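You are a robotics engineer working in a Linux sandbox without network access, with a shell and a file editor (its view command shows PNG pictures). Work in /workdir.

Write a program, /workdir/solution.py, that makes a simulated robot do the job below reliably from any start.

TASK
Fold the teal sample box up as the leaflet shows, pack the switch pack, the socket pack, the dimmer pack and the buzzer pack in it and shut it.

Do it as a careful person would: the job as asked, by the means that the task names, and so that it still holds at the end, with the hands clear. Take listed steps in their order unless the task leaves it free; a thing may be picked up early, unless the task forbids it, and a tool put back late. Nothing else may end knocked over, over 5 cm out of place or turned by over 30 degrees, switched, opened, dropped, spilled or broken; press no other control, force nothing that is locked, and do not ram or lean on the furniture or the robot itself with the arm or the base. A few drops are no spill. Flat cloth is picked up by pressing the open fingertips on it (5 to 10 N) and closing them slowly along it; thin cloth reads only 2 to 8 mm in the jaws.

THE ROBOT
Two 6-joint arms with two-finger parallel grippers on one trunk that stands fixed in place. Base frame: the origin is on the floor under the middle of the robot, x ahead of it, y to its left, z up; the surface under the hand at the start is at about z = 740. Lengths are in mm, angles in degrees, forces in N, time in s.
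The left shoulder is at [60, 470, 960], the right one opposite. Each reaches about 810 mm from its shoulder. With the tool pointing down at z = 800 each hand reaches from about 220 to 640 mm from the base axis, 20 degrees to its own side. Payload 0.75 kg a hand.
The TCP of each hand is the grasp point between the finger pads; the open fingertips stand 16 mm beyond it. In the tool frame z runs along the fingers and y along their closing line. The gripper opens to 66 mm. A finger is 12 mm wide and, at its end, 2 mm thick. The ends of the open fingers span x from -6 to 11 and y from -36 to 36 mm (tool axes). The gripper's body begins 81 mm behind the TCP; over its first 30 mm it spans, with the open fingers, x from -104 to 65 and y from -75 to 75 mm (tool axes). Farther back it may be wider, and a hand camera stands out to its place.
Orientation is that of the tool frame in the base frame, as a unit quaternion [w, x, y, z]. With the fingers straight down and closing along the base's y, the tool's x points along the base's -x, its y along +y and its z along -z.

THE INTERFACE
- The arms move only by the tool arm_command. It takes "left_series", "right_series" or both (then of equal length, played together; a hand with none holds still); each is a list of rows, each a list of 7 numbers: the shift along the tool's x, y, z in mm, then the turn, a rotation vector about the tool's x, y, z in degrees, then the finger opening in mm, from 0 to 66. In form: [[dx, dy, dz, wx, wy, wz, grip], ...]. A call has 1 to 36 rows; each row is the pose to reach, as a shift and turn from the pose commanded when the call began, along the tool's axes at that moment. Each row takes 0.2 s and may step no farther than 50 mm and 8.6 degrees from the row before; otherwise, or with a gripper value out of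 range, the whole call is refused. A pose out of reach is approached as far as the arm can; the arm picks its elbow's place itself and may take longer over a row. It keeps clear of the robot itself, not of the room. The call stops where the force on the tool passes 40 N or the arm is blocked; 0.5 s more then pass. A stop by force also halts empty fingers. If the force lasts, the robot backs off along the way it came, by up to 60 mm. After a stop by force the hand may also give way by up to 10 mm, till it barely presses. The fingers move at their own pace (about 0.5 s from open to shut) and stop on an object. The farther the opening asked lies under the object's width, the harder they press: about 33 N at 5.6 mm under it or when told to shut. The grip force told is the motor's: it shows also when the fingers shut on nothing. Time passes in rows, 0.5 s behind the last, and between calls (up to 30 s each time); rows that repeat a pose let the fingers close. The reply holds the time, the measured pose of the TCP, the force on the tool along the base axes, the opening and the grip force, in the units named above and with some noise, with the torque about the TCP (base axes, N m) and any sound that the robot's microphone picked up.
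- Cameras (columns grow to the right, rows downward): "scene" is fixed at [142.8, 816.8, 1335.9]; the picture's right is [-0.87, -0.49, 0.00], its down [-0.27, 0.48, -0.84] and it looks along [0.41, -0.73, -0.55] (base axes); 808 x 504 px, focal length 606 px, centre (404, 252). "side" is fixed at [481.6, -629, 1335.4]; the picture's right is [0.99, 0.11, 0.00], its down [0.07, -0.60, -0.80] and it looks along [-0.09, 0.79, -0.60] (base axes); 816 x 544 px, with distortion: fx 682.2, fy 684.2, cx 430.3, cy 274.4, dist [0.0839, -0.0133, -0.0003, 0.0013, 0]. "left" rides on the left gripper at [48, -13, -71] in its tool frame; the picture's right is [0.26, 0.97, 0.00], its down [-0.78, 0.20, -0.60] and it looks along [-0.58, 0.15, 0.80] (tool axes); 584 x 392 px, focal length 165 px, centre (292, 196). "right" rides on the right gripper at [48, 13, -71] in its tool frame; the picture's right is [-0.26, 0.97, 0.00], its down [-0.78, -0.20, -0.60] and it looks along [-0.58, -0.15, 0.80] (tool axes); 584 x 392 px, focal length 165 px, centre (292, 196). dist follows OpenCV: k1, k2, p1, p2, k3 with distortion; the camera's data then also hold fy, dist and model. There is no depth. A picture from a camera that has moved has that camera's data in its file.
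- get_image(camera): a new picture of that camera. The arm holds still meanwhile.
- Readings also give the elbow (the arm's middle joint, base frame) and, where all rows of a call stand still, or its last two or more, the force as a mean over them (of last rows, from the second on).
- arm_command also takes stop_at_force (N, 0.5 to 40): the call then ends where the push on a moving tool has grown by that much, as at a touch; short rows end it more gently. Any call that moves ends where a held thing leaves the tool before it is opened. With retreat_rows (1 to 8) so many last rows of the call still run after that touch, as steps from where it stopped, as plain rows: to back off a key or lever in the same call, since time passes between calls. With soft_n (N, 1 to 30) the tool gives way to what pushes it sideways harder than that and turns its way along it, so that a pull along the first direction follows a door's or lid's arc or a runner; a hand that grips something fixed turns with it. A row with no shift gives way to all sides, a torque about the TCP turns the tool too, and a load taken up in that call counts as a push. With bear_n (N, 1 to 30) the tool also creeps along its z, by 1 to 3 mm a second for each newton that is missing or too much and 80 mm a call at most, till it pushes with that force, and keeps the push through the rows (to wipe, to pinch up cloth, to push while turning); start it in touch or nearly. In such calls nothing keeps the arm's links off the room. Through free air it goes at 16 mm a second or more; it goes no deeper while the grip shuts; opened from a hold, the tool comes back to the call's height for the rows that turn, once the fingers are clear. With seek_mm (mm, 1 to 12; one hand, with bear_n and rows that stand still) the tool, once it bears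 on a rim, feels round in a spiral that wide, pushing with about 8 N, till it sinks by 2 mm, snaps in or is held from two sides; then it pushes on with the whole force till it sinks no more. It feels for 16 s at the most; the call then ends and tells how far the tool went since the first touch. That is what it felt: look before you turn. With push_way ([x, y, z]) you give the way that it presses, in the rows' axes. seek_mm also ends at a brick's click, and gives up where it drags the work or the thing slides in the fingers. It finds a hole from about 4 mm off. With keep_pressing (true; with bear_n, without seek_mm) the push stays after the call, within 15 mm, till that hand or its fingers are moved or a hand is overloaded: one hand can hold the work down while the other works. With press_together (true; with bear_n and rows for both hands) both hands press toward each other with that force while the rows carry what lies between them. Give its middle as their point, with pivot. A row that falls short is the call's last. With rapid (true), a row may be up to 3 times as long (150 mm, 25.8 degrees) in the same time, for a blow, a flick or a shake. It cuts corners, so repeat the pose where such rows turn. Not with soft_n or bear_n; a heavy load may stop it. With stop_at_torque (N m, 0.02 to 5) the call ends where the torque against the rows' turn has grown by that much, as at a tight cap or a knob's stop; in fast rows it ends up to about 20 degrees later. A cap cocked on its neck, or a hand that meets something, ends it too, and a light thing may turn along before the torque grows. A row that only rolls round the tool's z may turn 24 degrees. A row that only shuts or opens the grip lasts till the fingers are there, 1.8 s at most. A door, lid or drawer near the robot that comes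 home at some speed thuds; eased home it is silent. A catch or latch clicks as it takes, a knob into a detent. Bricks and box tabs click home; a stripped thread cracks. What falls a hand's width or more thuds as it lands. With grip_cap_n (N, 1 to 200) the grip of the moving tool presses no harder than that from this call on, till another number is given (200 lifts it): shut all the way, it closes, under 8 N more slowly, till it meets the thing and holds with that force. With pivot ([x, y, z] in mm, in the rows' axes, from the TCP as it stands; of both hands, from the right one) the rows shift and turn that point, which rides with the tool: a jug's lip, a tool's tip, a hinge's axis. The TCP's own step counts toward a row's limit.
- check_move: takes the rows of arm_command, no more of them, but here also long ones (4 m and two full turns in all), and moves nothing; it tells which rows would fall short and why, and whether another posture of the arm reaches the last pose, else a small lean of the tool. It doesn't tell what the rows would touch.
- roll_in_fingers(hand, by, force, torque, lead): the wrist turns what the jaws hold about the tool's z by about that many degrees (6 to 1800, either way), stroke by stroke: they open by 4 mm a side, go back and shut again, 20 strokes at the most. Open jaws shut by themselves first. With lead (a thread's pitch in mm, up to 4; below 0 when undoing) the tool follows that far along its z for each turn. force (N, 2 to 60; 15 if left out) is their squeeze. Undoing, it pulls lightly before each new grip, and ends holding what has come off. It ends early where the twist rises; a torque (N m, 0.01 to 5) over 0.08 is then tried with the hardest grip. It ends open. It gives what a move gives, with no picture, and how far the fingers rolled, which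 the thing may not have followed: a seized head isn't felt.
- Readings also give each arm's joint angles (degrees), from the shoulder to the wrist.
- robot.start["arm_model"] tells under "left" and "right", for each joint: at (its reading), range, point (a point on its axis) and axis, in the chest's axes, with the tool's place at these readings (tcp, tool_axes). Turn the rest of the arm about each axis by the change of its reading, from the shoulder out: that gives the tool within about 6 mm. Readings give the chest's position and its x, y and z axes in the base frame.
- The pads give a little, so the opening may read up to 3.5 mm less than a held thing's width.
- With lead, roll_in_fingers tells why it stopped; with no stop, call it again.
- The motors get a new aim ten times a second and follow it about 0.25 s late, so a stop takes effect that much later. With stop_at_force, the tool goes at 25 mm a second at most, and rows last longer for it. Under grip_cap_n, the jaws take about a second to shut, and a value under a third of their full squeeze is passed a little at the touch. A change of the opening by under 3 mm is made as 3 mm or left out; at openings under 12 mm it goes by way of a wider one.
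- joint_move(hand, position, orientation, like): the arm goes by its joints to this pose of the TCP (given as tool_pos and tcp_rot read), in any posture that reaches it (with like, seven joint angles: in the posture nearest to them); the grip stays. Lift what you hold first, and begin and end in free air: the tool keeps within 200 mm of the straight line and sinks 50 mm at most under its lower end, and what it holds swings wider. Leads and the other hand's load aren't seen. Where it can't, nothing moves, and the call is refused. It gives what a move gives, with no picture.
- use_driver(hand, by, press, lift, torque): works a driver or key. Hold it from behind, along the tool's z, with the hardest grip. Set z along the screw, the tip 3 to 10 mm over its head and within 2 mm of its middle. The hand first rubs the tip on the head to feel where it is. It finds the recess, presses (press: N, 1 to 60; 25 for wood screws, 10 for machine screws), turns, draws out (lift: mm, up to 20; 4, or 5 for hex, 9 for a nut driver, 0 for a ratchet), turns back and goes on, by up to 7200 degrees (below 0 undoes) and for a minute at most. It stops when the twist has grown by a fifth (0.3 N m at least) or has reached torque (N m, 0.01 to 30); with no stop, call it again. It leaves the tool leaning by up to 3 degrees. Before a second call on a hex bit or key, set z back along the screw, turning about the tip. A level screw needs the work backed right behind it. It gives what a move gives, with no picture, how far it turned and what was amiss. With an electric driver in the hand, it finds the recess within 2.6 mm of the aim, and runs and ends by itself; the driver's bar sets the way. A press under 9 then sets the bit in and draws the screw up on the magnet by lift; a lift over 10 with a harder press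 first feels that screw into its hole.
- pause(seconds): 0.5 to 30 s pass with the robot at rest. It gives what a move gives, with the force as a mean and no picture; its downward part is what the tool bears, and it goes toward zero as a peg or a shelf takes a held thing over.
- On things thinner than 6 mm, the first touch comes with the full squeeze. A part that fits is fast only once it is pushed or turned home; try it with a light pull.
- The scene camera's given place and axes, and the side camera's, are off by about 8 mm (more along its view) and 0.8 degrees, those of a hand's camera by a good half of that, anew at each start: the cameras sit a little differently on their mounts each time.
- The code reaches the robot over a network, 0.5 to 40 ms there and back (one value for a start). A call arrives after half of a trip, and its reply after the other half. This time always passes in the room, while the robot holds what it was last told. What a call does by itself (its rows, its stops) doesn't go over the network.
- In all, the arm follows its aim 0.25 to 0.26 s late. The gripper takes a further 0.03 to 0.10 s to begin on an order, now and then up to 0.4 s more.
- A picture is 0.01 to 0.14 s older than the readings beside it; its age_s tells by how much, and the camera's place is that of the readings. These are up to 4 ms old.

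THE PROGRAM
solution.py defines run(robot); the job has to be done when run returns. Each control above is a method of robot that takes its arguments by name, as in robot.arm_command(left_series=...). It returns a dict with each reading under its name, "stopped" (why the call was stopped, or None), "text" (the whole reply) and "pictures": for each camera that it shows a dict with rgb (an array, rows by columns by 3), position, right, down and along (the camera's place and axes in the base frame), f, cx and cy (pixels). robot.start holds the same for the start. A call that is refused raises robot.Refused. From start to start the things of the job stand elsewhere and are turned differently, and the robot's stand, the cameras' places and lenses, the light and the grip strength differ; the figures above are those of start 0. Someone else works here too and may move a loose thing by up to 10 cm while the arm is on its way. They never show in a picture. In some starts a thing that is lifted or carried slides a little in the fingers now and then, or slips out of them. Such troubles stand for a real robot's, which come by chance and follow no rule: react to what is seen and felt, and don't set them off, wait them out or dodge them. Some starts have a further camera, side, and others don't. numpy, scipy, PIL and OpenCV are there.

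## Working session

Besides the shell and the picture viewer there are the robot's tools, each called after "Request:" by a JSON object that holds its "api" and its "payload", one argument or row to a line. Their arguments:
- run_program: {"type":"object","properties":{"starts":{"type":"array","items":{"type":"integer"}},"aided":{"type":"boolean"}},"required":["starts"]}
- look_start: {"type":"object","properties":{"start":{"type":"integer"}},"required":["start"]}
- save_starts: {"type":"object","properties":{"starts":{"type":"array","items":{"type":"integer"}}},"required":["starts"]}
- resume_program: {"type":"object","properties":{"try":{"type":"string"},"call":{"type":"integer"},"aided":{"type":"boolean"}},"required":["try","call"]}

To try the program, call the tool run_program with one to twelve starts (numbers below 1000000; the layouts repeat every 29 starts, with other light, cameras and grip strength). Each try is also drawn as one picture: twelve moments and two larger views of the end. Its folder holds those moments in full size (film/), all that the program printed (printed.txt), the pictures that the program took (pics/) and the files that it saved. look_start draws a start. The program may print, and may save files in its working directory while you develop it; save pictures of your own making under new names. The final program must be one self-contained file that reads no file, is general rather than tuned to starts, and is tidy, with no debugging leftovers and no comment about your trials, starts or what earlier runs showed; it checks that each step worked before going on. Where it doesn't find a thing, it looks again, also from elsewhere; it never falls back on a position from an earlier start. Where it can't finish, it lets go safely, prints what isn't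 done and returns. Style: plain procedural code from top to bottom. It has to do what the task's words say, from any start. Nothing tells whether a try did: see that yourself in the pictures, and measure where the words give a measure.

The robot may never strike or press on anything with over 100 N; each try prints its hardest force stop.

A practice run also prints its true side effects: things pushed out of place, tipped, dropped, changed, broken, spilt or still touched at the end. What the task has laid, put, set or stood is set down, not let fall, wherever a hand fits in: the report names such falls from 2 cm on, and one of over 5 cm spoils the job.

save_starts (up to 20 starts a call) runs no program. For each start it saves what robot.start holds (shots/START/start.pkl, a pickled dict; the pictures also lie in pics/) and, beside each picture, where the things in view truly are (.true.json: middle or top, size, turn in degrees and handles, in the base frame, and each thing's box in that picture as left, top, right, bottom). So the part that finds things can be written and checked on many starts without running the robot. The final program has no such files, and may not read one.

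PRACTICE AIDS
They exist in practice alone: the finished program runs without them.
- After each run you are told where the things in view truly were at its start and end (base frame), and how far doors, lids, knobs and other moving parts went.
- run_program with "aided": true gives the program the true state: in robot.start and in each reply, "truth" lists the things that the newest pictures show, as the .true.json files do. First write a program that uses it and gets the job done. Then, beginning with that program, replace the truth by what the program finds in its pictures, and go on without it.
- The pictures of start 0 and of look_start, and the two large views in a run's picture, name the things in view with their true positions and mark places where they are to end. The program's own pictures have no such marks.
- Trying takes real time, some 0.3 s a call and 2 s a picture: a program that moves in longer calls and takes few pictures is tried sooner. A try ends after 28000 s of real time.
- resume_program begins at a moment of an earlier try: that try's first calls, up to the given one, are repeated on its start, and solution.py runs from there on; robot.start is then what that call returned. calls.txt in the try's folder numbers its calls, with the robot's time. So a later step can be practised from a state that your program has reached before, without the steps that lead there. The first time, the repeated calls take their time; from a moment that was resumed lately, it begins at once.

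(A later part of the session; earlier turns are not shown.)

```bash
cd /workdir; cd src; cat exp_drag.py; ls ../runs | grep '^07[23]'; for d in ../runs/072* ../runs/073*; do echo == $d; grep -a "drag\|found" $d/log.txt | cut -c1-190 | head -14; done | head -90; sed -n 9,53p e_plan.py; sed -n 348,368p e_plan.py; grep -n "def press_pose" -A8 c_model.py; sed -n 3,14p c_model.py; sed -n 249,256p c_model.py
```

```text
def experiment():
    look_round()
    for n in sorted(S['packs'],key=lambda n:-S['packs'][n][0])[:2]:
      for k in range(2):
        if k==0:
            spot=S['packs'][n];ways=list(itertools.product([(0,0,30.)],range(0,360,20),(62,),(0,90,180,270)));m=None
            for h in HANDS:
                g=spot+60*unit(np.r_[SHOULDER[h][:2]-spot[:2],0]*[1,.3,0])
                sp=np.minimum(*(room_at_pack(h,*placed_pose(stacked(map(press_pose,ways)),e),n) for e in (spot,g)))
                if sp.max()>0 and min(norm((g-o)[:2]) for k2,o in S['packs'].items() if k2!=n)>65: m=h,ways[sp.argmax()],g
        else: m=drag_move(n)
        log('DRAG',n,S['packs'][n],m)
        if m:
            drag(n,*m);print(n[:3],m[0][0],m[1][1:],'miss',f0(S['packs'][n]-m[2]),end='; ')
072_start13
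072_start25
072_start9
073_start13
073_start25
== ../runs/072_start13
34 t121  found buz False 676 -152 25 h30+0 true 675 -152 755 y-156 t0
38 t139  found soc True 592 129 80 h30+0 true 594 129 755 y79 t0
39 t140 drag:1937 l +[252 -113 35] -[252 -113 35] e4.1 w0.0 F6 |  
43 t143 drag:1939 l +[249 -113 31] -[249 -113 31] e4.3 w0.0 F15 |  
44 t144 drag:1940 l +[237 -110 32] -[237 -110 32] e18.7 w0.0 F21 | soc:589 129 759 y79 t14 
45 t146 drag:1941 l +[222 -123 93] -[222 -123 93] e1.6 w0.0 F9 | soc:593 128 755 y79 t0 
46 t146  found soc True 592 128 79 h30+0 true 593 128 755 y79 t0
48 t154  found dim True 520 12 55 h30+0 true 521 12 755 y-125 t0
49 t154 drag:1937 l +[143 -199 36] -[143 -199 36] e0.6 w0.0 F6 |  
50 t155 drag:1939 l +[142 -198 29] -[142 -198 29] e2.5 w0.0 F15 |  
51 t156 drag:1940 l +[129 -179 29] -[129 -179 29] e5.4 w0.0 F27 | dim:504 24 755 y-125 t2 
52 t158 drag:1941 l +[124 -179 88] -[124 -179 88] e1.9 w0.0 F8 | dim:504 24 755 y-125 t0 
53 t158  found dim True 503 24 54 h30+0 true 504 24 755 y-125 t0
== ../runs/072_start25
33 t120  found buz False 620 53 130 h30+0 true 622 56 755 y130 t0
37 t132  found dim False 620 -77 98 h30+0 true 622 -74 755 y-81 t0
40 t137  found swi False 573 -244 129 h30+0 true 575 -242 755 y-52 t0
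== ../runs/072_start9
29 t98  found soc False 642 -77 29 h30+0 true 640 -75 755 y27 t0
33 t112  found swi True 457 -36 135 h30+0 true 457 -37 755 y-46 t0
34 t113 drag:1937 l +[26 356 34] -[26 356 34] e3.2 w0.0 F5 |  
38 t116 drag:1939 l +[25 355 30] -[25 355 30] e2.1 w0.0 F27 |  
39 t118 drag:1940 l +[42 351 30] -[42 351 30] e12.7 w0.0 F25 | swi:440 -32 755 y-45 t0 
40 t119 drag:1941 l +[53 359 92] -[53 359 92] e2.8 w0.0 F9 | swi:433 -32 755 y-45 t0 
42 t119  found swi False 434 -33 133 h30+0 true 433 -32 755 y-45 t0
47 t128  found dim False 366 -107 21 h30+0 true 366 -108 755 y-159 t0
== ../runs/073_start13
34 t115  found buz False 676 -152 25 h30+0 true 675 -152 755 y-156 t0
36 t117 drag:1938 r +[240 -404 41] -[240 -404 41] e0.8 w0.0 F15 |  
37 t118 drag:1940 r +[239 -406 32] -[239 -406 32] e3.5 w0.0 F14 |  
38 t120 drag:1941 r +[170 -397 3] -[170 -397 3] e34.1 w0.0 F17 |  
39 t121 drag:1942 r +[160 -379 58] -[182 -424 58] e4.4 w50.1 F17 |  
40 t121  found buz True 678 -152 25 h30+0 true 675 -152 755 y-156 t0
42 t129  found buz True 676 -154 24 h30+0 true 675 -152 755 y-156 t0
44 t131 drag:1938 r +[243 -408 40] -[243 -408 40] e0.9 w0.0 F21 |  
45 t132 drag:1940 r +[241 -409 31] -[241 -409 31] e2.8 w0.0 F18 |  
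46 t133 drag:1941 r +[215 -403 31] -[215 -403 31] e6.6 w0.0 F22 | buz:651 -154 755 y-156 t0 
47 t135 drag:1942 r +[210 -428 86] -[222 -379 86] e0.3 w50.4 F7 | buz:650 -153 755 y-157 t0 
48 t135  found buz True 650 -155 23 h30+0 true 650 -153 755 y-157 t0
53 t148  found soc False 593 129 80 h30+0 true 594 129 755 y79 t0
55 t151 drag:1938 l +[253 -112 40] -[253 -112 40] e1.8 w0.0 F14 |  
== ../runs/073_start25
32 t118  found dim False 618 -76 98 h30+0 true 622 -74 755 y-81 t0
34 t120 drag:1938 r +[13 -361 41] -[13 -361 41] e0.9 w0.0 F19 |  
35 t121 drag:1940 r +[13 -361 36] -[13 -361 36] e1.5 w0.0 F19 |  
36 t123 drag:1941 r +[-41 -323 6] -[-41 -323 6] e29.6 w0.0 F19 |  
37 t124 drag:1942 r +[-45 -298 57] -[-35 -348 57] e4.4 w50.1 F20 |  
38 t124  found dim True 624 -71 99 h30+0 true 622 -74 755 y-81 t0
40 t132  found dim True 621 -74 100 h30+0 true 622 -74 755 y-81 t0
42 t135 drag:1938 r +[14 -361 34] -[14 -361 34] e1.8 w0.0 F21 |  
46 t138 drag:1940 r +[12 -360 32] -[12 -360 32] e2.7 w0.0 F24 |  
47 t139 drag:1941 r +[-7 -353 32] -[-7 -353 32] e3.8 w0.0 F23 | dim:607 -83 755 y-81 t0 
48 t140 drag:1942 r +[-20 -343 68] -[11 -360 104] e2.9 w49.8 F8 | dim:606 -83 755 y-81 t0 
49 t140  found dim True 604 -82 99 h30+0 true 606 -83 755 y-81 t0
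53 t149  found buz False 619 54 131 h30+0 true 622 56 755 y130 t0
55 t152 drag:1938 l +[108 -277 41] -[108 -277 41] e0.3 w0.0 F16 |  
SPRUNG = {**dict(zip(FRONT, (53, 44, 69))), **dict.fromkeys(SIDES, 83)}  # the front wall once its tabs have come out
SHUT = {"back wall": 88.5, "lid": 90, "flap": 88, **dict.fromkeys(EARS[2:], 89)}
LID_PARTS = ["left wing", "right wing", "flap"]
BOX_SPOTS = grid(range(320, 501, 15), range(-40, 301, 20), range(-30, 61, 15))
REST = {hand: (np.array([300.0, 340 * SIDE[hand], 990]), DOWN, 66) for hand in HANDS}
PACK_SPOTS = grid(range(270, 671, 25), range(-380, 421, 25), range(0, 360, 30))
BOX_GRIPS = pack_grips((0, 180), (0, 10, -10, 18, -18))
STRADDLES = list(itertools.product((1, -1), (0, 22, -22, 44, -44), (0, 10, -10, 20, -20)))
TABLE_GRIPS = (pack_grips((0, 90, 180, 270), (0, 15, -15, 30, -30, 42, -42))
               + pack_grips((0, 72, 90, 108, 180, 252, 270, 288), (50, -50)))


def leaflet_distance(points):
    """The distance from the leaflet, whose face leans back."""
    if S["leaflet"] is None:
        return np.full(points.shape[:-1], 999.0)
    width, length, lean = LEAFLET
    own = unplaced(points, S["leaflet"]) @ rot(1, lean)
    return np.max([-own[..., 0], own[..., 0] - 200, np.abs(own[..., 1]) - width / 2, own[..., 2] - length], 0)


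def stance_of(name):
    return S["stance"].get(name, (PACK, 0))


def is_tipped(name):
    return stance_of(name)[0] is not PACK


def pack_distance(points, name):
    size, floor = stance_of(name)
    return cuboid_distance(unplaced(points, S["packs"][name]), (floor + size[2] / 2) * EZ, size / 2)


def room(hand, p, R, opening, packs):
    """How much room a hand has at poses, toward its joints' limits, the trunk, the table, the leaflet and packs."""
    q, stretch, _ = inverse(hand, p, R)
    balls = arm_balls(hand, p, R, opening)
    gap = np.hypot(np.maximum(balls[..., 0] - CHEST[0], 0), np.maximum(balls[..., 2] - CHEST[1], 0))
    gap = np.minimum(gap, leaflet_distance(balls))
    gap[..., 8:] = np.minimum(gap[..., 8:], balls[..., 8:, 2] - TABLE + 8)
    for name in packs:
        gap = np.minimum(gap, pack_distance(balls, name) + ENOUGH)
    joints = 2 * np.minimum(q - JOINT_LOW, JOINT_HIGH - q).min(-1)
    return np.min([(gap - RADII).min(-1), 603 - stretch, stretch - 230, joints, 2 * q[..., 4] - 6], 0), q


def room_at_pack(hand, p, R, opening, name, fingers=()):
    """The room that a hand has at these poses and above them, also toward the box; fingers: balls that may touch it."""
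    others = [other for other in S["packs"] if other != name]
    space = np.minimum(*(room(hand, p + up * EZ, R, opening, others)[0] for up in (0, 70)))
    open_ones = space >= 0
    for up in (0, 70):
        balls = arm_balls(hand, p[open_ones] + up * EZ, R[open_ones], opening[open_ones])
        gaps = cKDTree(card_now()).query(balls, distance_upper_bound=55)[0] - RADII + ENOUGH
        space[open_ones] = np.minimum(space[open_ones], np.delete(gaps, list(fingers), -1).min(-1))
    return space


def grip_scores(hand, grips, spots, name, height=0):
    """For each spot of a pack and each grip: how good it is for this hand; below zero where it has no room."""
    p, R, opening = grip_poses(grips, spots, height)
    space = room_at_pack(hand, p, R, opening, name, (0, 1, 2, 4, 5, 6) if len(spots) and is_inside(spots[0]) else ())
    cost = np.abs(np.array(grips)[:, 1]) / 5 + (inverse(hand, p, R)[1] - 570).clip(0, 20) / 5
    return np.where(space >= 0, (10 + np.minimum(space, 15) - cost).clip(0.1), -99)

147:def press_pose(way, height=0):
148-    """Shut fingertips on a point, with the hand leaning toward an azimuth."""
149-    point, azimuth, lean, roll = way
150-    R = rot(2, azimuth) @ rot(1, lean) @ DOWN @ rot(2, roll)
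151-    return on_corner(aim(np.add(point, height * EZ), R[:, 2], R[:, 1], 0))
152-
153-
154-def ear_pose(name, way, angle, opening=0, height=0):
155-    """A pinch on an ear of an upright side."""
CARD = 3.0
LENGTH = {"left side": 50.2, "right side": 50.2, "inner wall": 49, "left wing": 42, "right wing": 42, "flap": 42}
PACK = np.array([54.0, 42, 30])
PACK_COLOURS = {  # hue, the spread of the hue, least saturation
    "switch pack": (220, 17, .3), "socket pack": (25, 12, .3), "dimmer pack": (268, 26, .2), "buzzer pack": (0, 12, .3)}
PACK_PLACES = grid((34.5, -34.5), (34, -18), [0])  # clear of the flap's way behind the front wall
# How a pack may stand after a fall: its size along its own x, y and z, and the height of its foot.
ON_SIDE, ON_END = PACK[[0, 2, 1]], PACK[[2, 1, 0]]
STANCES = [(PACK, CARD), (ON_SIDE, CARD), (ON_END, CARD), (PACK, 17), (PACK, 33), (ON_SIDE, 33), (PACK, 52)]


def both_sides(half):

def pack_pose(way, height=0, spare=12):
    """A grip on a pack, in the pack's frame; turn 0 and 180 take it by its length."""
    turn, lean, _ = way
    R = rot(2, turn + 90) @ rot(1, lean) @ DOWN
    point = (height + 12) * EZ + 8 * sin(lean) * (rot(2, turn + 90) @ -EX)
    return aim(point, R[:, 2], R[:, 1], pack_width(way) + spare)
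```

```bash
cd /workdir/src; cat ed.py; sed -n 272,342p g_skill.py; sed -n 486,521p g_skill.py; grep -n "shunned" *.py | cut -c1-150
```

```text
def sub(f,a,b,n=1):
    s=open(f).read();assert a in s,(f,a);open(f,'w').write(s.replace(a,b) if n==0 else s.replace(a,b,n))
def cut(f,a,b,new):
    s=open(f).read();i=s.index(a);j=s.index(b,i) if b else len(s);open(f,'w').write(s[:i]+new+s[j:])
def is_raised(name):
    """Whether this is a part of the lid, and the lid does not lie on the table."""
    return name in LID_PARTS and S["angles"]["back wall"] - S["angles"]["floor"] > 12


def fold_panel(name):
    """Lever a panel over, stroke by stroke, till it rests far enough up."""
    (end, goal, least), idle = LEVERED[name], 0
    for _ in range(18):
        start = S["angles"][name]
        if start >= goal or ((idle > 1 or is_raised(name)) and start >= least) or idle > 8:
            break
        if is_raised(name) or (name in LID_PARTS and not best_way(name, S["box"], (), 0)):
            lay_lid(name)
        hand, way, _ = plan_for(name)
        if not come_to(hand, lever_pose(name, way, lever_stroke(name, start, end)[0], 90, 0, 66)) or is_raised(name):
            continue
        start = max(S["angles"][name], 0)
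        reached = lever(name, hand, way, start, min(end, 135) if start < 55 else end)
        expected = max(start, rest_after(reached))
        S["angles"][name] = (start + expected) / 2
        see_box(hand, {name: max(5, (expected - start) / 3)})
        idle += S["angles"][name] < start + 1.5
        if name in SIDES and start <= GRIPPABLE < S["angles"][name]:
            S["plan"] = None
    if S["angles"][name] < least:
        raise GiveUp(f"the {name} does not stay up")


def fold_sides():
    ways = {name: best_way(name, S["box"], (), 0) for name in SIDES}
    for name in sorted(SIDES, key=lambda name: -ways[name][1] if ways[name] and ways[name][1] < ROOMY else (
            -ROOMY if ways[name] else 99)):
        fold_panel(name)


def fold_ear(name):
    """Pinch an ear and turn it far enough in that it rests square to its side."""
    side, goal = PANELS[name][0], 86 if "back" in name else 83
    for attempt in range(6):
        if S["angles"][name] >= goal - 2 * attempt + 2:
            return
        if S["angles"][side] < 70 and all(S["angles"][ear] < 20 for ear in EARS if PANELS[ear][0] == side):
            fold_panel(side)
        hand, way, helper = plan_for(name)
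        make_way(hand, press_pose(helper))
        if not hold_down(OTHER[hand], helper, lambda height: press_pose(helper, height), 14):
            continue
        if not come_to(hand, ear_pose(name, way, S["angles"][name], 36, 65)):
            continue
        start = angle = S["angles"][name]
        go(hand, [on_box(shifted(ear_pose(name, way, start, 36, 45), leaning(side)))])
        if pinch(hand, shifted(ear_pose(name, way, start, 36), leaning(side)), 5, 30):
            turned = go(hand, [on_box(ear_pose(name, way, a)) for a in np.arange(start, 173, 6)], hold=1, touching=True)
            angle = 88 if turned else np.clip(ear_angle(name, hand, way), start, 88)
            if ear_angle(name, hand, way) < 130:
                S["plan"] = None
                S["shunned"].add(helper)
            go(hand, [on_box(ear_pose(name, way, a)) for a in np.linspace(ear_angle(name, hand, way), angle, 12)],
               touching=True)
        go(hand, [on_box(ear_pose(name, way, angle, *row)) for row in ((12, 0), (20, 0), (22, 45), (36, 70))])
        S["angles"][name] = angle * 0.95 if S["plan"] else (start + angle) / 2
        see_box(hand, {name: 8}, [{}] + [{side: guess} for guess in (62, 80) if angle == start])
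    raise GiveUp(f"the {name} does not stay in")


def ear_angle(name, hand, way):
    """How far the hand that pinches an ear has turned it."""
    angles = np.arange(0, 175, 2)
    return angles[np.argmin([norm(log_rot(on_box(ear_pose(name, way, a))[1] @ measured(hand)[1].T)) for a in angles])]

def tip_tray(step, angles):
    """Take the tray by its front wall, and tip it about the back wall's crease through these angles."""
    for _ in range(4):
        mind_tabs()
        hand, way, _ = plan_for(step)
        if not come_to(hand, tip_up_pose(way, S["angles"]["floor"], 34, 70)):
            continue
        start = S["angles"]["floor"]
        S["pinches"] += 1
        go(hand, [on_box(tip_up_pose(way, start, 34, 50))])
        held = pinch(hand, tip_up_pose(way, start, 34), 11, 200)
        if held:
            for end in angles:
                arc = np.linspace(start, end, int(abs(end - start) / 4) + 2)[1:]
                go(hand, [on_box(shifted(tip_up_pose(way, a), -3 * EZ * (end > start))) for a in arc], touching=True)
                start = end
        go(hand, [on_box(tip_up_pose(way, start, 34, height)) for height in (0, 0, 0, 45, 75)])
        back = max(S["angles"]["back wall"], 33 * held)
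        see_box(hand, guesses=[{"floor": 0, "back wall": back - less} for less in (0, 10 * held)] + [
            {"floor": a, "back wall": a} for a in (26, 34, 42) if start > 0])
        if held:
            return
    raise GiveUp("the tray cannot be tipped")


def fold_back_wall():
    """Crease the back wall by tipping the tray up, and leave the tray tipped so that the lid lies on the table."""
    see_box(min(HANDS, key=at_rest), dict.fromkeys(EARS[2:], 8))
    for name in EARS[2:]:
        if S["angles"][name] < 81:
            fold_ear(name)
    make_room(["tip up", *LID_PARTS, "tip down"], 5)
    tip_tray("tip up", (96, 38 if roomy_steps(LID_PARTS, S["box"], ENOUGH)[0] else 0))
    if S["angles"]["back wall"] < 20:
        raise GiveUp("the back wall does not stay up")

e_plan.py:169:                50 * (way in S["shunned"]) - 5 * (S["holding"] == (OTHER[hand], way)) for way in helping[0]])
f_find.py:283:             holding=None, plan=None, locked=(), pinches=0, shunned=set(), box=np.array([400.0, 150, 0]),
g_skill.py:329:                S["shunned"].add(helper)
g_skill.py:449:            S["shunned"].update(way for way in choices(EARS[0])[1][0] if way[0][1] < 100)
study.py:27:    rng=np.random.default_rng(s);b,P,L,E=Ls[s%29];sh=rng.normal(size=3)*[6,6,.5];b=b+sh;P={k:v+sh+rng.normal(size=3)*[2,2,1] for k,v in P.
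```

```bash
cd /workdir/src; wc -l *.py | tail -40; cat b_move.py
```

```text
   218 a_base.py
   153 b_move.py
   255 c_model.py
   406 d_see.py
    41 dry.py
   498 e_plan.py
     4 ed.py
    16 exp_diag.py
    14 exp_drag.py
    16 exp_drop.py
    36 exp_lift.py
   298 f_find.py
   684 g_skill.py
    38 h_main.py
    12 mk.py
    18 ov.py
    25 rv.py
    37 study.py
    87 z_dev.py
  2856 total
# ---------------------------------------------------------------- moving

GIVE = 0.0573 / np.radians([200, 220, 220, 60, 100, 20])  # degrees that each joint yields to a load


def slack_at(q):
    """From how far to how far friction and the arm's weight leave each joint off its command."""
    shoulder = 0.86 + 1.1 * sin(q[1] + 11) + 0.83 * sin(q[1] + q[2])
    return np.array([[-.14, .1, -.1, -.17, -.27, -.22], [.14, shoulder, .8, .17, .27, .22]])


def joints_at(hand, q, p, R, doubt):
    """Joint angles near q, by about this doubt, that bring the tool to a pose."""
    p0, R0 = forward(hand, q)
    weights = 1 / np.repeat([0.12, 0.06], 3)
    J, miss = jacobian(hand, q) * weights[:, None], np.r_[p - p0, log_rot(R @ R0.T)]
    return q + np.linalg.solve(J.T @ J + np.eye(6) / doubt ** 2, J.T @ (miss * weights))


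def joint_reading(reply, hand):
    """The joint angles, made finer with the tool's pose that was read beside them."""
    R = Rotation.from_quat(np.roll(reply[hand + "_tcp_rot"], -1)).as_matrix()
    return joints_at(hand, np.delete(reply[hand + "_joint angles"], 2), reply[hand + "_tool_pos"], R, 0.035)


def rest_at(hand, q, sagged=True):
    S[hand].update(read=q, at=q, wanted=q, command=q - sagged * slack_at(q).mean(0), load=0, push=None)


def wanted(hand):
    """The pose that the hand was last sent to."""
    return *forward(hand, S[hand]["wanted"] + S[hand]["offset"]), S[hand]["opening"]


def measured(hand):
    return *forward(hand, S[hand]["read"] + S[hand]["offset"]), S["reply"][hand + "_width"]


def tip_of(pose, finger=0):
    return pose[0] + pose[1] @ (TIP + finger * pose[2] / 2 * EY)


def reaches(hand, pose):
    """Whether an arm gets to a pose with enough to spare that it can still push there."""
    q, stretch, _ = inverse(hand, *pose[:2])
    q = q - S[hand]["offset"]
    bend = least_bend(np.array([S[hand]["wanted"], q]))
    return stretch < 603 and np.minimum(q - JOINT_LOW, JOINT_HIGH - q).min() > 1.5 and bend > 3


def in_steps(hand, poses, step, turn):
    p, R, _ = wanted(hand)
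    path = []
    for p1, R1, opening in poses:
        swing = log_rot(R.T @ R1)
        count = max(1, int(np.ceil(max(norm(p1 - p) / step, norm(swing) / turn) - 1e-6)))
        path += [(p + (p1 - p) * k, R @ exp_rot(swing * k), opening) for k in np.arange(1, count + 1) / count]
        p, R = p1, R1
    return path


def rows_for(hand, path, push):
    """The rows that make the soft arm follow a path and push with a force, and the state that they end in."""
    arm = S[hand]
    p0, R0 = forward(hand, arm["command"])
    q, slack = arm["at"], np.clip(arm["at"] - arm["command"] + arm["load"], *slack_at(arm["at"]))
    rows, load = [], np.zeros(6)
    for p, R, opening in path:
        goal = np.clip(inverse(hand, p, R)[0] - arm["offset"], JOINT_LOW, JOINT_HIGH)
        low, high = slack_at(goal)
        slack, q = np.clip(slack - 12 * (goal - q) * (high - low), low, high), goal
        if push is not None:
            load = jacobian(hand, q, TIP)[:3].T @ push * GIVE
            slack = np.clip(slack - 4 * load * (high - low), low, high)
        command = np.clip(q - slack + load, JOINT_LOW + 0.2, JOINT_HIGH - 0.2)
        p, R = forward(hand, command)
        rows.append([*((p - p0) @ R0), *log_rot(R0.T @ R), float(np.clip(opening, 0, 66))])
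    return np.array(rows), dict(wanted=q, at=q, command=command, load=load, push=push, opening=rows[-1][6])


def go(hand, poses, push=None, hold=0, step=22, turn=5.5, touching=False, carrying=False, **options):
    """Move a hand through poses of the base frame. False if it falls short or, when carrying, the load slips."""
    path = in_steps(hand, poses, step, turn)
    path += path[-1:] * hold
    arm, calls = S[hand], 0
    while path and calls < 12:
        rows, end = rows_for(hand, path[:30], push)
        jumps = np.diff(np.vstack([np.zeros(7), rows]), axis=0)
        parts = np.ceil(np.maximum(norm(jumps[:, :3]) / 46, norm(jumps[:, 3:6]) / 8.2) + 1e-9).astype(int)
        if parts.sum() > 36 and len(rows) > 1:
            count = max(1, (parts.cumsum() <= 36).sum())
            (rows, end), jumps, parts = rows_for(hand, path[:count], push), jumps[:count], parts[:count]
        series = [(row - jump * k / n * np.r_[np.ones(6), 0]).tolist()
                  for row, jump, n in zip(rows, jumps, parts) for k in range(n)[::-1]]
        reply = S["reply"] = S["robot"].arm_command(**{hand + "_series": series}, **options)
        S["clicks"] += len(re.findall(r"click", " ".join(re.findall(r"heard:.*", reply["text"]))))
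        stop, calls, before = reply["stopped"] or "", calls + 1, arm["read"]
        for either in HANDS:
            S[either]["read"] = joint_reading(reply, either)
        if not stop and "out of reach" in reply["text"]:
            rest_at(hand, arm["read"])
            arm.update(command=arm["command"] + end["load"], load=end["load"], opening=end["opening"])
            return False
        if stop:
            reset, other, pressing = "measured one" in stop, wanted(OTHER[hand]), S[OTHER[hand]]["push"]
            for either in HANDS if reset else [hand]:
                rest_at(either, S[either]["read"], sagged=not reset)
            row = int(re.search(r"row (\d+)|$", stop)[1] or 1)
            arm["opening"] = series[min(row, len(series)) - 1][6]
            if reset and pressing is not None:
                go(OTHER[hand], [other], push=pressing)
            if carrying or "left the tool" not in stop:
                return False
            path = path[min((parts.cumsum() < row).sum(), len(path) - 1):]
            continue
        arm.update(end)
        if push is None and not touching:
            q, slack, (low, high) = arm["read"], end["wanted"] - end["command"], slack_at(end["wanted"])
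            dragged = ((slack <= low + 1e-6) | (slack >= high - 1e-6)) & (np.abs(q - before) > 0.2)
            miss = q - end["wanted"]
            learnt = end["command"] + 0.7 * miss.clip(-.5, .5) + miss - miss.clip(-1.2, 1.2)
            arm.update(at=q, command=np.where(dragged, learnt, q - np.clip(q - end["command"], low, high)))
        path = path[len(rows):]
    return not path


def settle(hand, within=0.8):
    """Repeat the last pose till the fingertips are there."""
    for _ in range(3):
        if norm(tip_of(measured(hand)) - tip_of(wanted(hand))) < within:
            break
        go(hand, [wanted(hand)])


def bear(hand, poses, most):
    """Take the fingertips down through poses against a load of at most so much. Gives the load; None if they stick."""
    push = -2 * EZ
    for pose in poses:
        for _ in range(5):
            go(hand, [pose], push=push, step=6)
            miss, J = tip_of(wanted(hand)) - tip_of(measured(hand)), jacobian(hand, S[hand]["read"], TIP)[:3]
            push = np.clip(push + 0.7 * np.linalg.solve(J * GIVE @ J.T, miss), [-5, -5, -most], [5, 5, 0])
            if miss[2] > -4.5:
                break
        else:
            return None
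    return push


def width(hand):
    return S["reply"][hand + "_width"]
```

```bash
cd /workdir/src; cat f_find.py h_main.py
```

```text
# ---------------------------------------------------------------- going places and looking

# Ways to look at the box: height of the fingertips, lean toward the shoulder and across that, roll about the fingers.
LOOKOUTS = [(125, 0, 0, 0), (85, 35, 20, -70), (75, 35, -25, 30), (85, -10, 20, 70), (75, 12, -25, -30),
            (95, 12, 12, 100)]
TRAY_TILTS = [(0, 0), (0, 18), (0, 33), (26, 26), (34, 34), (42, 42)]  # how the floor and the back wall may rest


def travel(hand, goal, carrying=False):
    """Take a hand through free air to a pose, the other one away if it is in the way. False if a load slips out."""
    other = OTHER[hand]
    for attempt in range(8):
        path, margin = free_path(hand, goal)
        if margin < -3 and not at_rest(other) and not is_holding(other) and (
                goal is not REST[hand] or free_path(other, REST[other])[1] > margin):
            rest(other)
            path, margin = free_path(hand, goal)
        if margin < -15:
            if attempt > 2:
                raise GiveUp(f"the {hand} hand has no free way")
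            back_off(hand)
            continue
        if go(hand, path, step=46, turn=8, carrying=carrying):
            return True
        if carrying and "left the tool" in (S["reply"]["stopped"] or ""):
            return False
        if not is_stretched(hand):
            back_off(hand)
    raise GiveUp(f"the {hand} hand is blocked")


def is_stretched(hand):
    """Whether an arm is so straight that its joints' friction alone may read as a force that stops it."""
    return inverse(hand, *wanted(hand)[:2])[1] > 570 and "force" in (S["reply"]["stopped"] or "")


def back_off(hand):
    """Take a hand up a little, and away from the other arm if that is close; if it is overhead, only away."""
    mine, other = (balls_as_read(either, *wanted(either)) for either in (hand, OTHER[hand]))
    gaps = gaps_between(mine, other) - RADII[:, None] - RADII
    i, j = np.unravel_index(gaps.argmin(), gaps.shape)
    away = unit(mine[i] - other[j]) * (gaps[i, j] < 10)
    aside = away * [1, 1, 0] / max(norm(away[:2]), 0.01)
    go(hand, [shifted(wanted(hand), 28 * EZ * (away[2] > -0.5) + 32 * aside)], step=46)


def at_rest(hand):
    return norm(wanted(hand)[0] - REST[hand][0]) < 20


def is_holding(hand):
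    return S["holding"] is not None and S["holding"][0] == hand


def let_up():
    """The hand that holds the box down comes off it."""
    if S["holding"]:
        hand, S["holding"] = S["holding"][0], None
        pose = wanted(hand)
        go(hand, [shifted(pose, 8 * EZ), shifted(pose, 35 * EZ - 40 * pose[1][:, 2])])


def rest(hand):
    if is_holding(hand):
        let_up()
    if not at_rest(hand):
        travel(hand, REST[hand])


def lookout(hand, point, style):
    """A pose of this style from which the hand's camera sees a point of the table, as near to it as there is room."""
    height, lean, sway, roll = style
    out = unit((point - SHOULDER[hand]) * [1, 1, 0])
    across = np.cross(EZ, out) * SIDE[hand]
    R = frame(out * np.tan(np.radians(lean + 15 * (hand == "right"))) + across * np.tan(np.radians(sway)) - EZ,
              across * SIDE[hand]) @ rot(2, roll * SIDE[hand])
    for back, up in sorted(grid(range(-100, 201, 25), (0, 40, 80)), key=lambda offset: np.abs(offset).sum()):
        p = point - back * out + (height + up) * EZ - R @ TIP
        q, stretch, _ = inverse(hand, p, R)
        if stretch < 590 and path_room(hand, q[None], 66)[0] > 15:
            return p, R, 66
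    return None


def find_box(views):
    """The spot near the last one at which the box, folded as it is, fits these pictures best."""
    evidence = [box_evidence(view, S["angles"], S["box"]) for view in views]
    return best_spot(evidence, S["box"] + grid(*[range(-126, 127, 18)] * 2, range(-36, 37, 9)), 18, 9)[0]


def apart(a, b):
    """How far the box's rim moves between two spots."""
    return norm(np.subtract(a, b)[:2]) + 2 * abs(wrap(a[2] - b[2]))


def sight_pack(view, name, misfit):
    """The pack as find_pack gives it, if it shows this clearly and is not too far from a hand's camera."""
    found = find_pack(view, name, STANCES) if name in S["stance"] else find_pack(view, name)
    near = found and (view["camera"] not in HANDS or norm(found[1][:2] - view["at"][:2]) < 330)
    return found if near and found[0] < misfit else None


def note_packs(view):
    """Take over the places of those packs on the table that show clearly in a picture and are not where they were."""
    for name in S["packs"].keys() - S["stance"].keys():
        found = sight_pack(view, name, 1.5)
        if found and norm((found[1] - S["packs"][name])[:2]) > 18:
            S["packs"][name] = found[1]


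def see_box(hand, unsure=(), guesses=({},), higher=25):
    """Look at the box, from elsewhere if need be. unsure: how far creases may be off; guesses: how they may stand."""
    unsure, known = dict(unsure), S["angles"]
    if known["floor"] > 10 and len(guesses) == 1:
        guesses = [{}, {"floor": 0, "back wall": known["back wall"] - 3}]
    for attempt, style in enumerate(LOOKOUTS):
        view, fits = look(hand), []
        for searching in (False, True):
            for guess in guesses:
                S["angles"] = {**known, **guess}
                fits.append(track_box(view, find_box([view]) if searching else S["box"], unsure))
            S["angles"] = known
            fit = max(filter(None, fits), key=lambda f: f["count"] * f["share"], default=None)
            if fit and fit["share"] > 0.65:
                break
        if fit:
            S["box"] = fit["spot"]
            if all(fit["spread"][(9 + NAMES.index(name),) * 2] < 3 ** 2 for name in unsure) or attempt > 1:
                S["angles"] = {name: a * (name in unsure or abs(a) > 3) for name, a in fit["angles"].items()}
                note_packs(view)
                return
        elif attempt:
            S["box"] = find_box([look(camera) for camera in S["cameras"]])
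            if attempt == 1 and S["locked"] and not S["packed"]:
                guesses = [*guesses, *({"floor": tilt, "back wall": back} for tilt, back in TRAY_TILTS)]
        elif not is_holding(hand):
            go(hand, [shifted(wanted(hand), max(TABLE + 125 + higher - tip_of(wanted(hand))[2], 1) * EZ)])
        pose = lookout(hand, placed([0, 30, 0], S["box"]), (style[0] + higher, *style[1:]))
        if pose:
            travel(hand, pose)
    raise GiveUp("the box cannot be made out")


def look_down(place, height):
    """A view of a place on the table, by the hand that can come nearest to it."""
    poses = [(hand, lookout(hand, np.r_[place, TABLE], (height, 0, 0, 0))) for hand in HANDS]
    hand, pose = min(poses, key=lambda x: norm(tip_of(x[1])[:2] - place) + 10 * at_rest(x[0]) if x[1] else 999)
    if pose:
        travel(hand, pose)
    return look(hand)


def look_for_pack(name, hand=None):
    """Find a pack, first from where this hand is. Whether that one look did it."""
    last = [S["packs"].pop(name)[:2]] if name in S["packs"] else []
    stations, hints, direct = [hand] * bool(hand) + S["cameras"], [], True
    places = last + [S["box"][:2], (400, -130), (520, -200), (300, -130), (400, 150), (400, 330), (560, 100)]
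    while stations or places:
        station = (stations or places).pop(0)
        view = look(station) if isinstance(station, str) else look_down(station, 170)
        found = sight_pack(view, name, 3 if station is hand else 2.5)
        if found:
            S["packs"][name] = found[1]
            if name in S["stance"]:
                if view["at"][2] > TABLE + 240 or norm(found[1][:2] - view["at"][:2]) > 90:
                    direct, found = False, sight_pack(look_down(found[1][:2], 105), name, 3) or found
                S["packs"][name], S["stance"][name] = found[1:]
            return direct
        direct = False
        for place in glimpses(view, name):
            if len(hints) < 5 and all(norm(place - hint) > 30 for hint in hints):
                hints.append(place)
                places.insert(0, place)
    if name in S["stance"]:
        raise GiveUp(f"the {name} cannot be found")
    S["stance"][name] = STANCES[0]
    look_for_pack(name)
    return False


def glance_at_box(hand):
    """Bring the box's spot up to date from where a hand is. Whether the box could be made out."""
    view = look(hand)
    fit = track_box(view, S["box"], {}) or track_box(view, find_box([view]), {})
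    if fit:
        S["box"] = fit["spot"]
    return fit is not None


def fit_blank(view, spots):
    """Where a camera stands, going by the flat blank at one of these spots; or None."""
    fits = []
    for turn, spot in itertools.product([np.zeros(3), *grid(*[(-3, 3)] * 3)], spots):
        turned = {**view, "axes": exp_rot(turn) @ view["axes"]}
        fit = fit_box(turned, spot, FLAT, doubts(0, 10, 3), (30, 24, 16, 10, 5, 3, 3))
        if fit and fit["count"] > 60 and fit["share"] > 0.55:
            fits.append(fit)
            if fit["share"] > 0.85:
                break
    return max(fits, key=lambda f: f["count"] * f["share"], default=None)


def find_blank(views):
    """The flat blank's spot. Where a part of it is hidden it fits several ways round; its edges tell the right one."""
    evidence, found = [box_evidence(view, FLAT, S["box"]) for view in views], []
    for yaw in range(-150, 180, 60):
        spots = grid(range(200, 600, 22), range(-150, 440, 22), range(yaw, yaw + 60, 12))
        spot, score = best_spot(evidence, spots, 22, 12)
        found.append((score, spot))
    found = [spot for _, spot in sorted(found, key=lambda f: -f[0])[:4]]
    fits = [filter(None, (fit_blank(view, [spot]) for view in views)) for spot in found]
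    return found[np.argmax([sum(fit["count"] * fit["share"] ** 2 for fit in some) for some in fits])]


def survey(views, spot):
    """Place the cameras of the first pictures by the blank, then find the packs, the leaflet and the table's edge."""
    fits = [fit_blank(view, [spot]) for view in views]
    views = [fit["view"] if fit else view for fit, view in zip(fits, views)]
    S["fixed"] = {view["camera"]: (view["axes"], view["at"]) for view in views if view["camera"] not in HANDS}
    for name in PACK_COLOURS:
        found = [(f[0] + norm(placed([0, 0, 0], f[1]) - view["at"]) / view["f"][0] + (fit is None), f[1])
                 for view, fit in zip(views, fits) for f in [find_pack(view, name)] if f]
        if found:
            S["packs"][name] = min(found, key=lambda f: f[0])[1]
    views = [view for view, fit in zip(views, fits) if fit] or views
    S["leaflet"], S["edge"] = find_leaflet(views), find_table_edge(views)
    along = unplaced([[*thing[:2], TABLE] for thing in [spot, *S["packs"].values()]], S["edge"])[:, 1]
    S["table's span"] = along.min() - 45, along.max() + 200


def arm_errors(sightings, moved_at):
    """Fit the joints' offsets, the hand cameras' mounts and the blank's spot before and from a sighting on."""
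    def misses(x):
        rows = [x[:24] / np.tile([.7, .7, .7, 2.5, 2.5, 2.5, .45, .45, .45, .4, .3, .5], 2), (x - start)[24:] / 60]
        for k, (hand, q, fit, weights) in enumerate(sightings):
            own, spot = x[:24].reshape(2, 12)[HANDS.index(hand)], x[27:] if k >= moved_at else x[24:27]
            p, R = forward(hand, q + own[:6])
            at = placed(unplaced(p + R @ (S[hand]["mount"] + own[9:]), spot), fit["spot"])
            axes = rot(2, fit["spot"][2] - spot[2]) @ R @ exp_rot(own[6:9]) @ S[hand]["view"]
            rows.append(weights @ np.r_[at - fit["view"]["at"], log_rot(axes @ fit["view"]["axes"].T)])
        return np.concatenate(rows)

    start = np.r_[np.zeros(24), sightings[0][2]["spot"], sightings[-1][2]["spot"]]
    rough = least_squares(misses, start, max_nfev=4).x
    return least_squares(misses, rough, loss="soft_l1", f_scale=2, max_nfev=8)


def calibrate(first_views):
    """Look at the flat blank in many postures, to learn where the hands truly are. Gives the blank's first spot."""
    sightings = []
    for hand, style in [(hand, None) for hand in HANDS] + list(itertools.product(HANDS[::-1], LOOKOUTS)):
        if style:
            rest(OTHER[hand])
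            pose = lookout(hand, placed([0, 30, 0], S["box"]), style)
            if pose is None:
                continue
            travel(hand, pose)
        view = look(hand) if style else first_views[hand]
        fit = fit_blank(view, [S["box"], find_box([view])])
        if style and not fit and not sightings:
            S["box"] = find_blank([view] + [look(camera) for camera in S["cameras"]])
        if fit:
            spread = fit["spread"][3:9, 3:9] * 0.25 + np.diag([.25, .25, .25, .05, .05, .05]) ** 2
            sightings.append((hand, S[hand]["read"], fit, np.linalg.cholesky(np.linalg.inv(spread)).T))
            S["box"] = fit["spot"]
    if {seen[0] for seen in sightings} != set(HANDS):
        raise GiveUp("the flat box cannot be made out")
    errors = arm_errors(sightings, 0)
    first, splits = errors.x[27:], range(1, len(sightings)) if np.abs(errors.fun).max() > 6 else []
    for split in (arm_errors(sightings, k) for k in splits):
        if split.cost + 15 < errors.cost and apart(split.x[24:27], split.x[27:]) > 8:
            errors, first = split, split.x[24:27]
    for hand, own in zip(HANDS, errors.x[:24].reshape(2, 12)):
        S[hand].update(offset=own[:6], view=exp_rot(own[6:9]) @ S[hand]["view"], mount=S[hand]["mount"] + own[9:])
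    S["box"] = errors.x[27:]
    return first


def look_round():
    """Find all things, and learn the arms' errors."""
    start = S["robot"].start
    S.update(reply=start, clicks=0, fixed={}, angles=dict(FLAT), packs={}, stance={}, packed={}, rooms={},
             holding=None, plan=None, locked=(), pinches=0, shunned=set(), box=np.array([400.0, 150, 0]),
             cameras=[camera for camera in start["pictures"] if camera not in HANDS])
    for hand in HANDS:
        mount, view = camera_mount(hand, start["pictures"][hand])
        S[hand] = dict(offset=np.zeros(6), mount=mount, view=view, opening=66, cargo=np.zeros((0, 3)))
        rest_at(hand, joint_reading(start, hand))
        S[hand]["told"] = told_mount(hand, start["pictures"][hand])
    views = {camera: view_of(camera, picture) for camera, picture in start["pictures"].items()}
    S["box"] = find_blank(list(views.values()))
    survey(list(views.values()), S["box"])
    survey(list(views.values()), calibrate(views))
    for name in PACK_COLOURS:
        if name not in S["packs"]:
            look_for_pack(name)


# ---------------------------------------------------------------- the job

WORK = [*SIDES, *EARS, "inner wall", "roll", "tip up", *LID_PARTS, "tip down", "press", "pack", "lid"]
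STEPS = [("find the things", look_round, ()), ("fold the sides up", fold_sides, ()),
         *((f"turn the {name} in", fold_ear, (name,)) for name in EARS),
         ("roll the front wall over", roll_front, ()), ("fold the back wall up", fold_back_wall, ()),
         ("fold the lid's wings and flap", fold_lid_parts, ()),
         *((f"put the {name} in", pack_in, (name,)) for name in PACK_COLOURS), ("shut the lid", shut_lid, ())]


def hands_clear():
    """Set down what a hand carries, open each hand where it is, lift it and take it out of the way."""
    S["holding"] = None
    for hand in HANDS:
        if len(S[hand]["cargo"]):
            go(hand, [shifted(wanted(hand), (TABLE + 12 - tip_of(wanted(hand))[2]) * EZ)], stop_at_force=15)
            S[hand]["cargo"] = np.zeros((0, 3))
        p, R, opening = measured(hand)
        if tip_of((p, R, opening))[2] < TABLE + 100:
            go(hand, [(p + height * EZ, R, min(opening + 12, 66)) for height in (1, 1, 1, 80)])
    for hand in HANDS:
        rest(hand)


def run(robot):
    S["robot"] = robot
    todo = list(STEPS)
    try:
        while todo:
            _, action, arguments = todo[0]
            action(*arguments)
            todo.pop(0)
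    except (GiveUp, robot.Refused) as reason:
        print(f"Stopped: {reason}. Not done: " + "; ".join(step[0] for step in todo) + ".")
    try:
        hands_clear()
    except (GiveUp, robot.Refused) as reason:
        print(f"The hands stay above the table: {reason}.")
```

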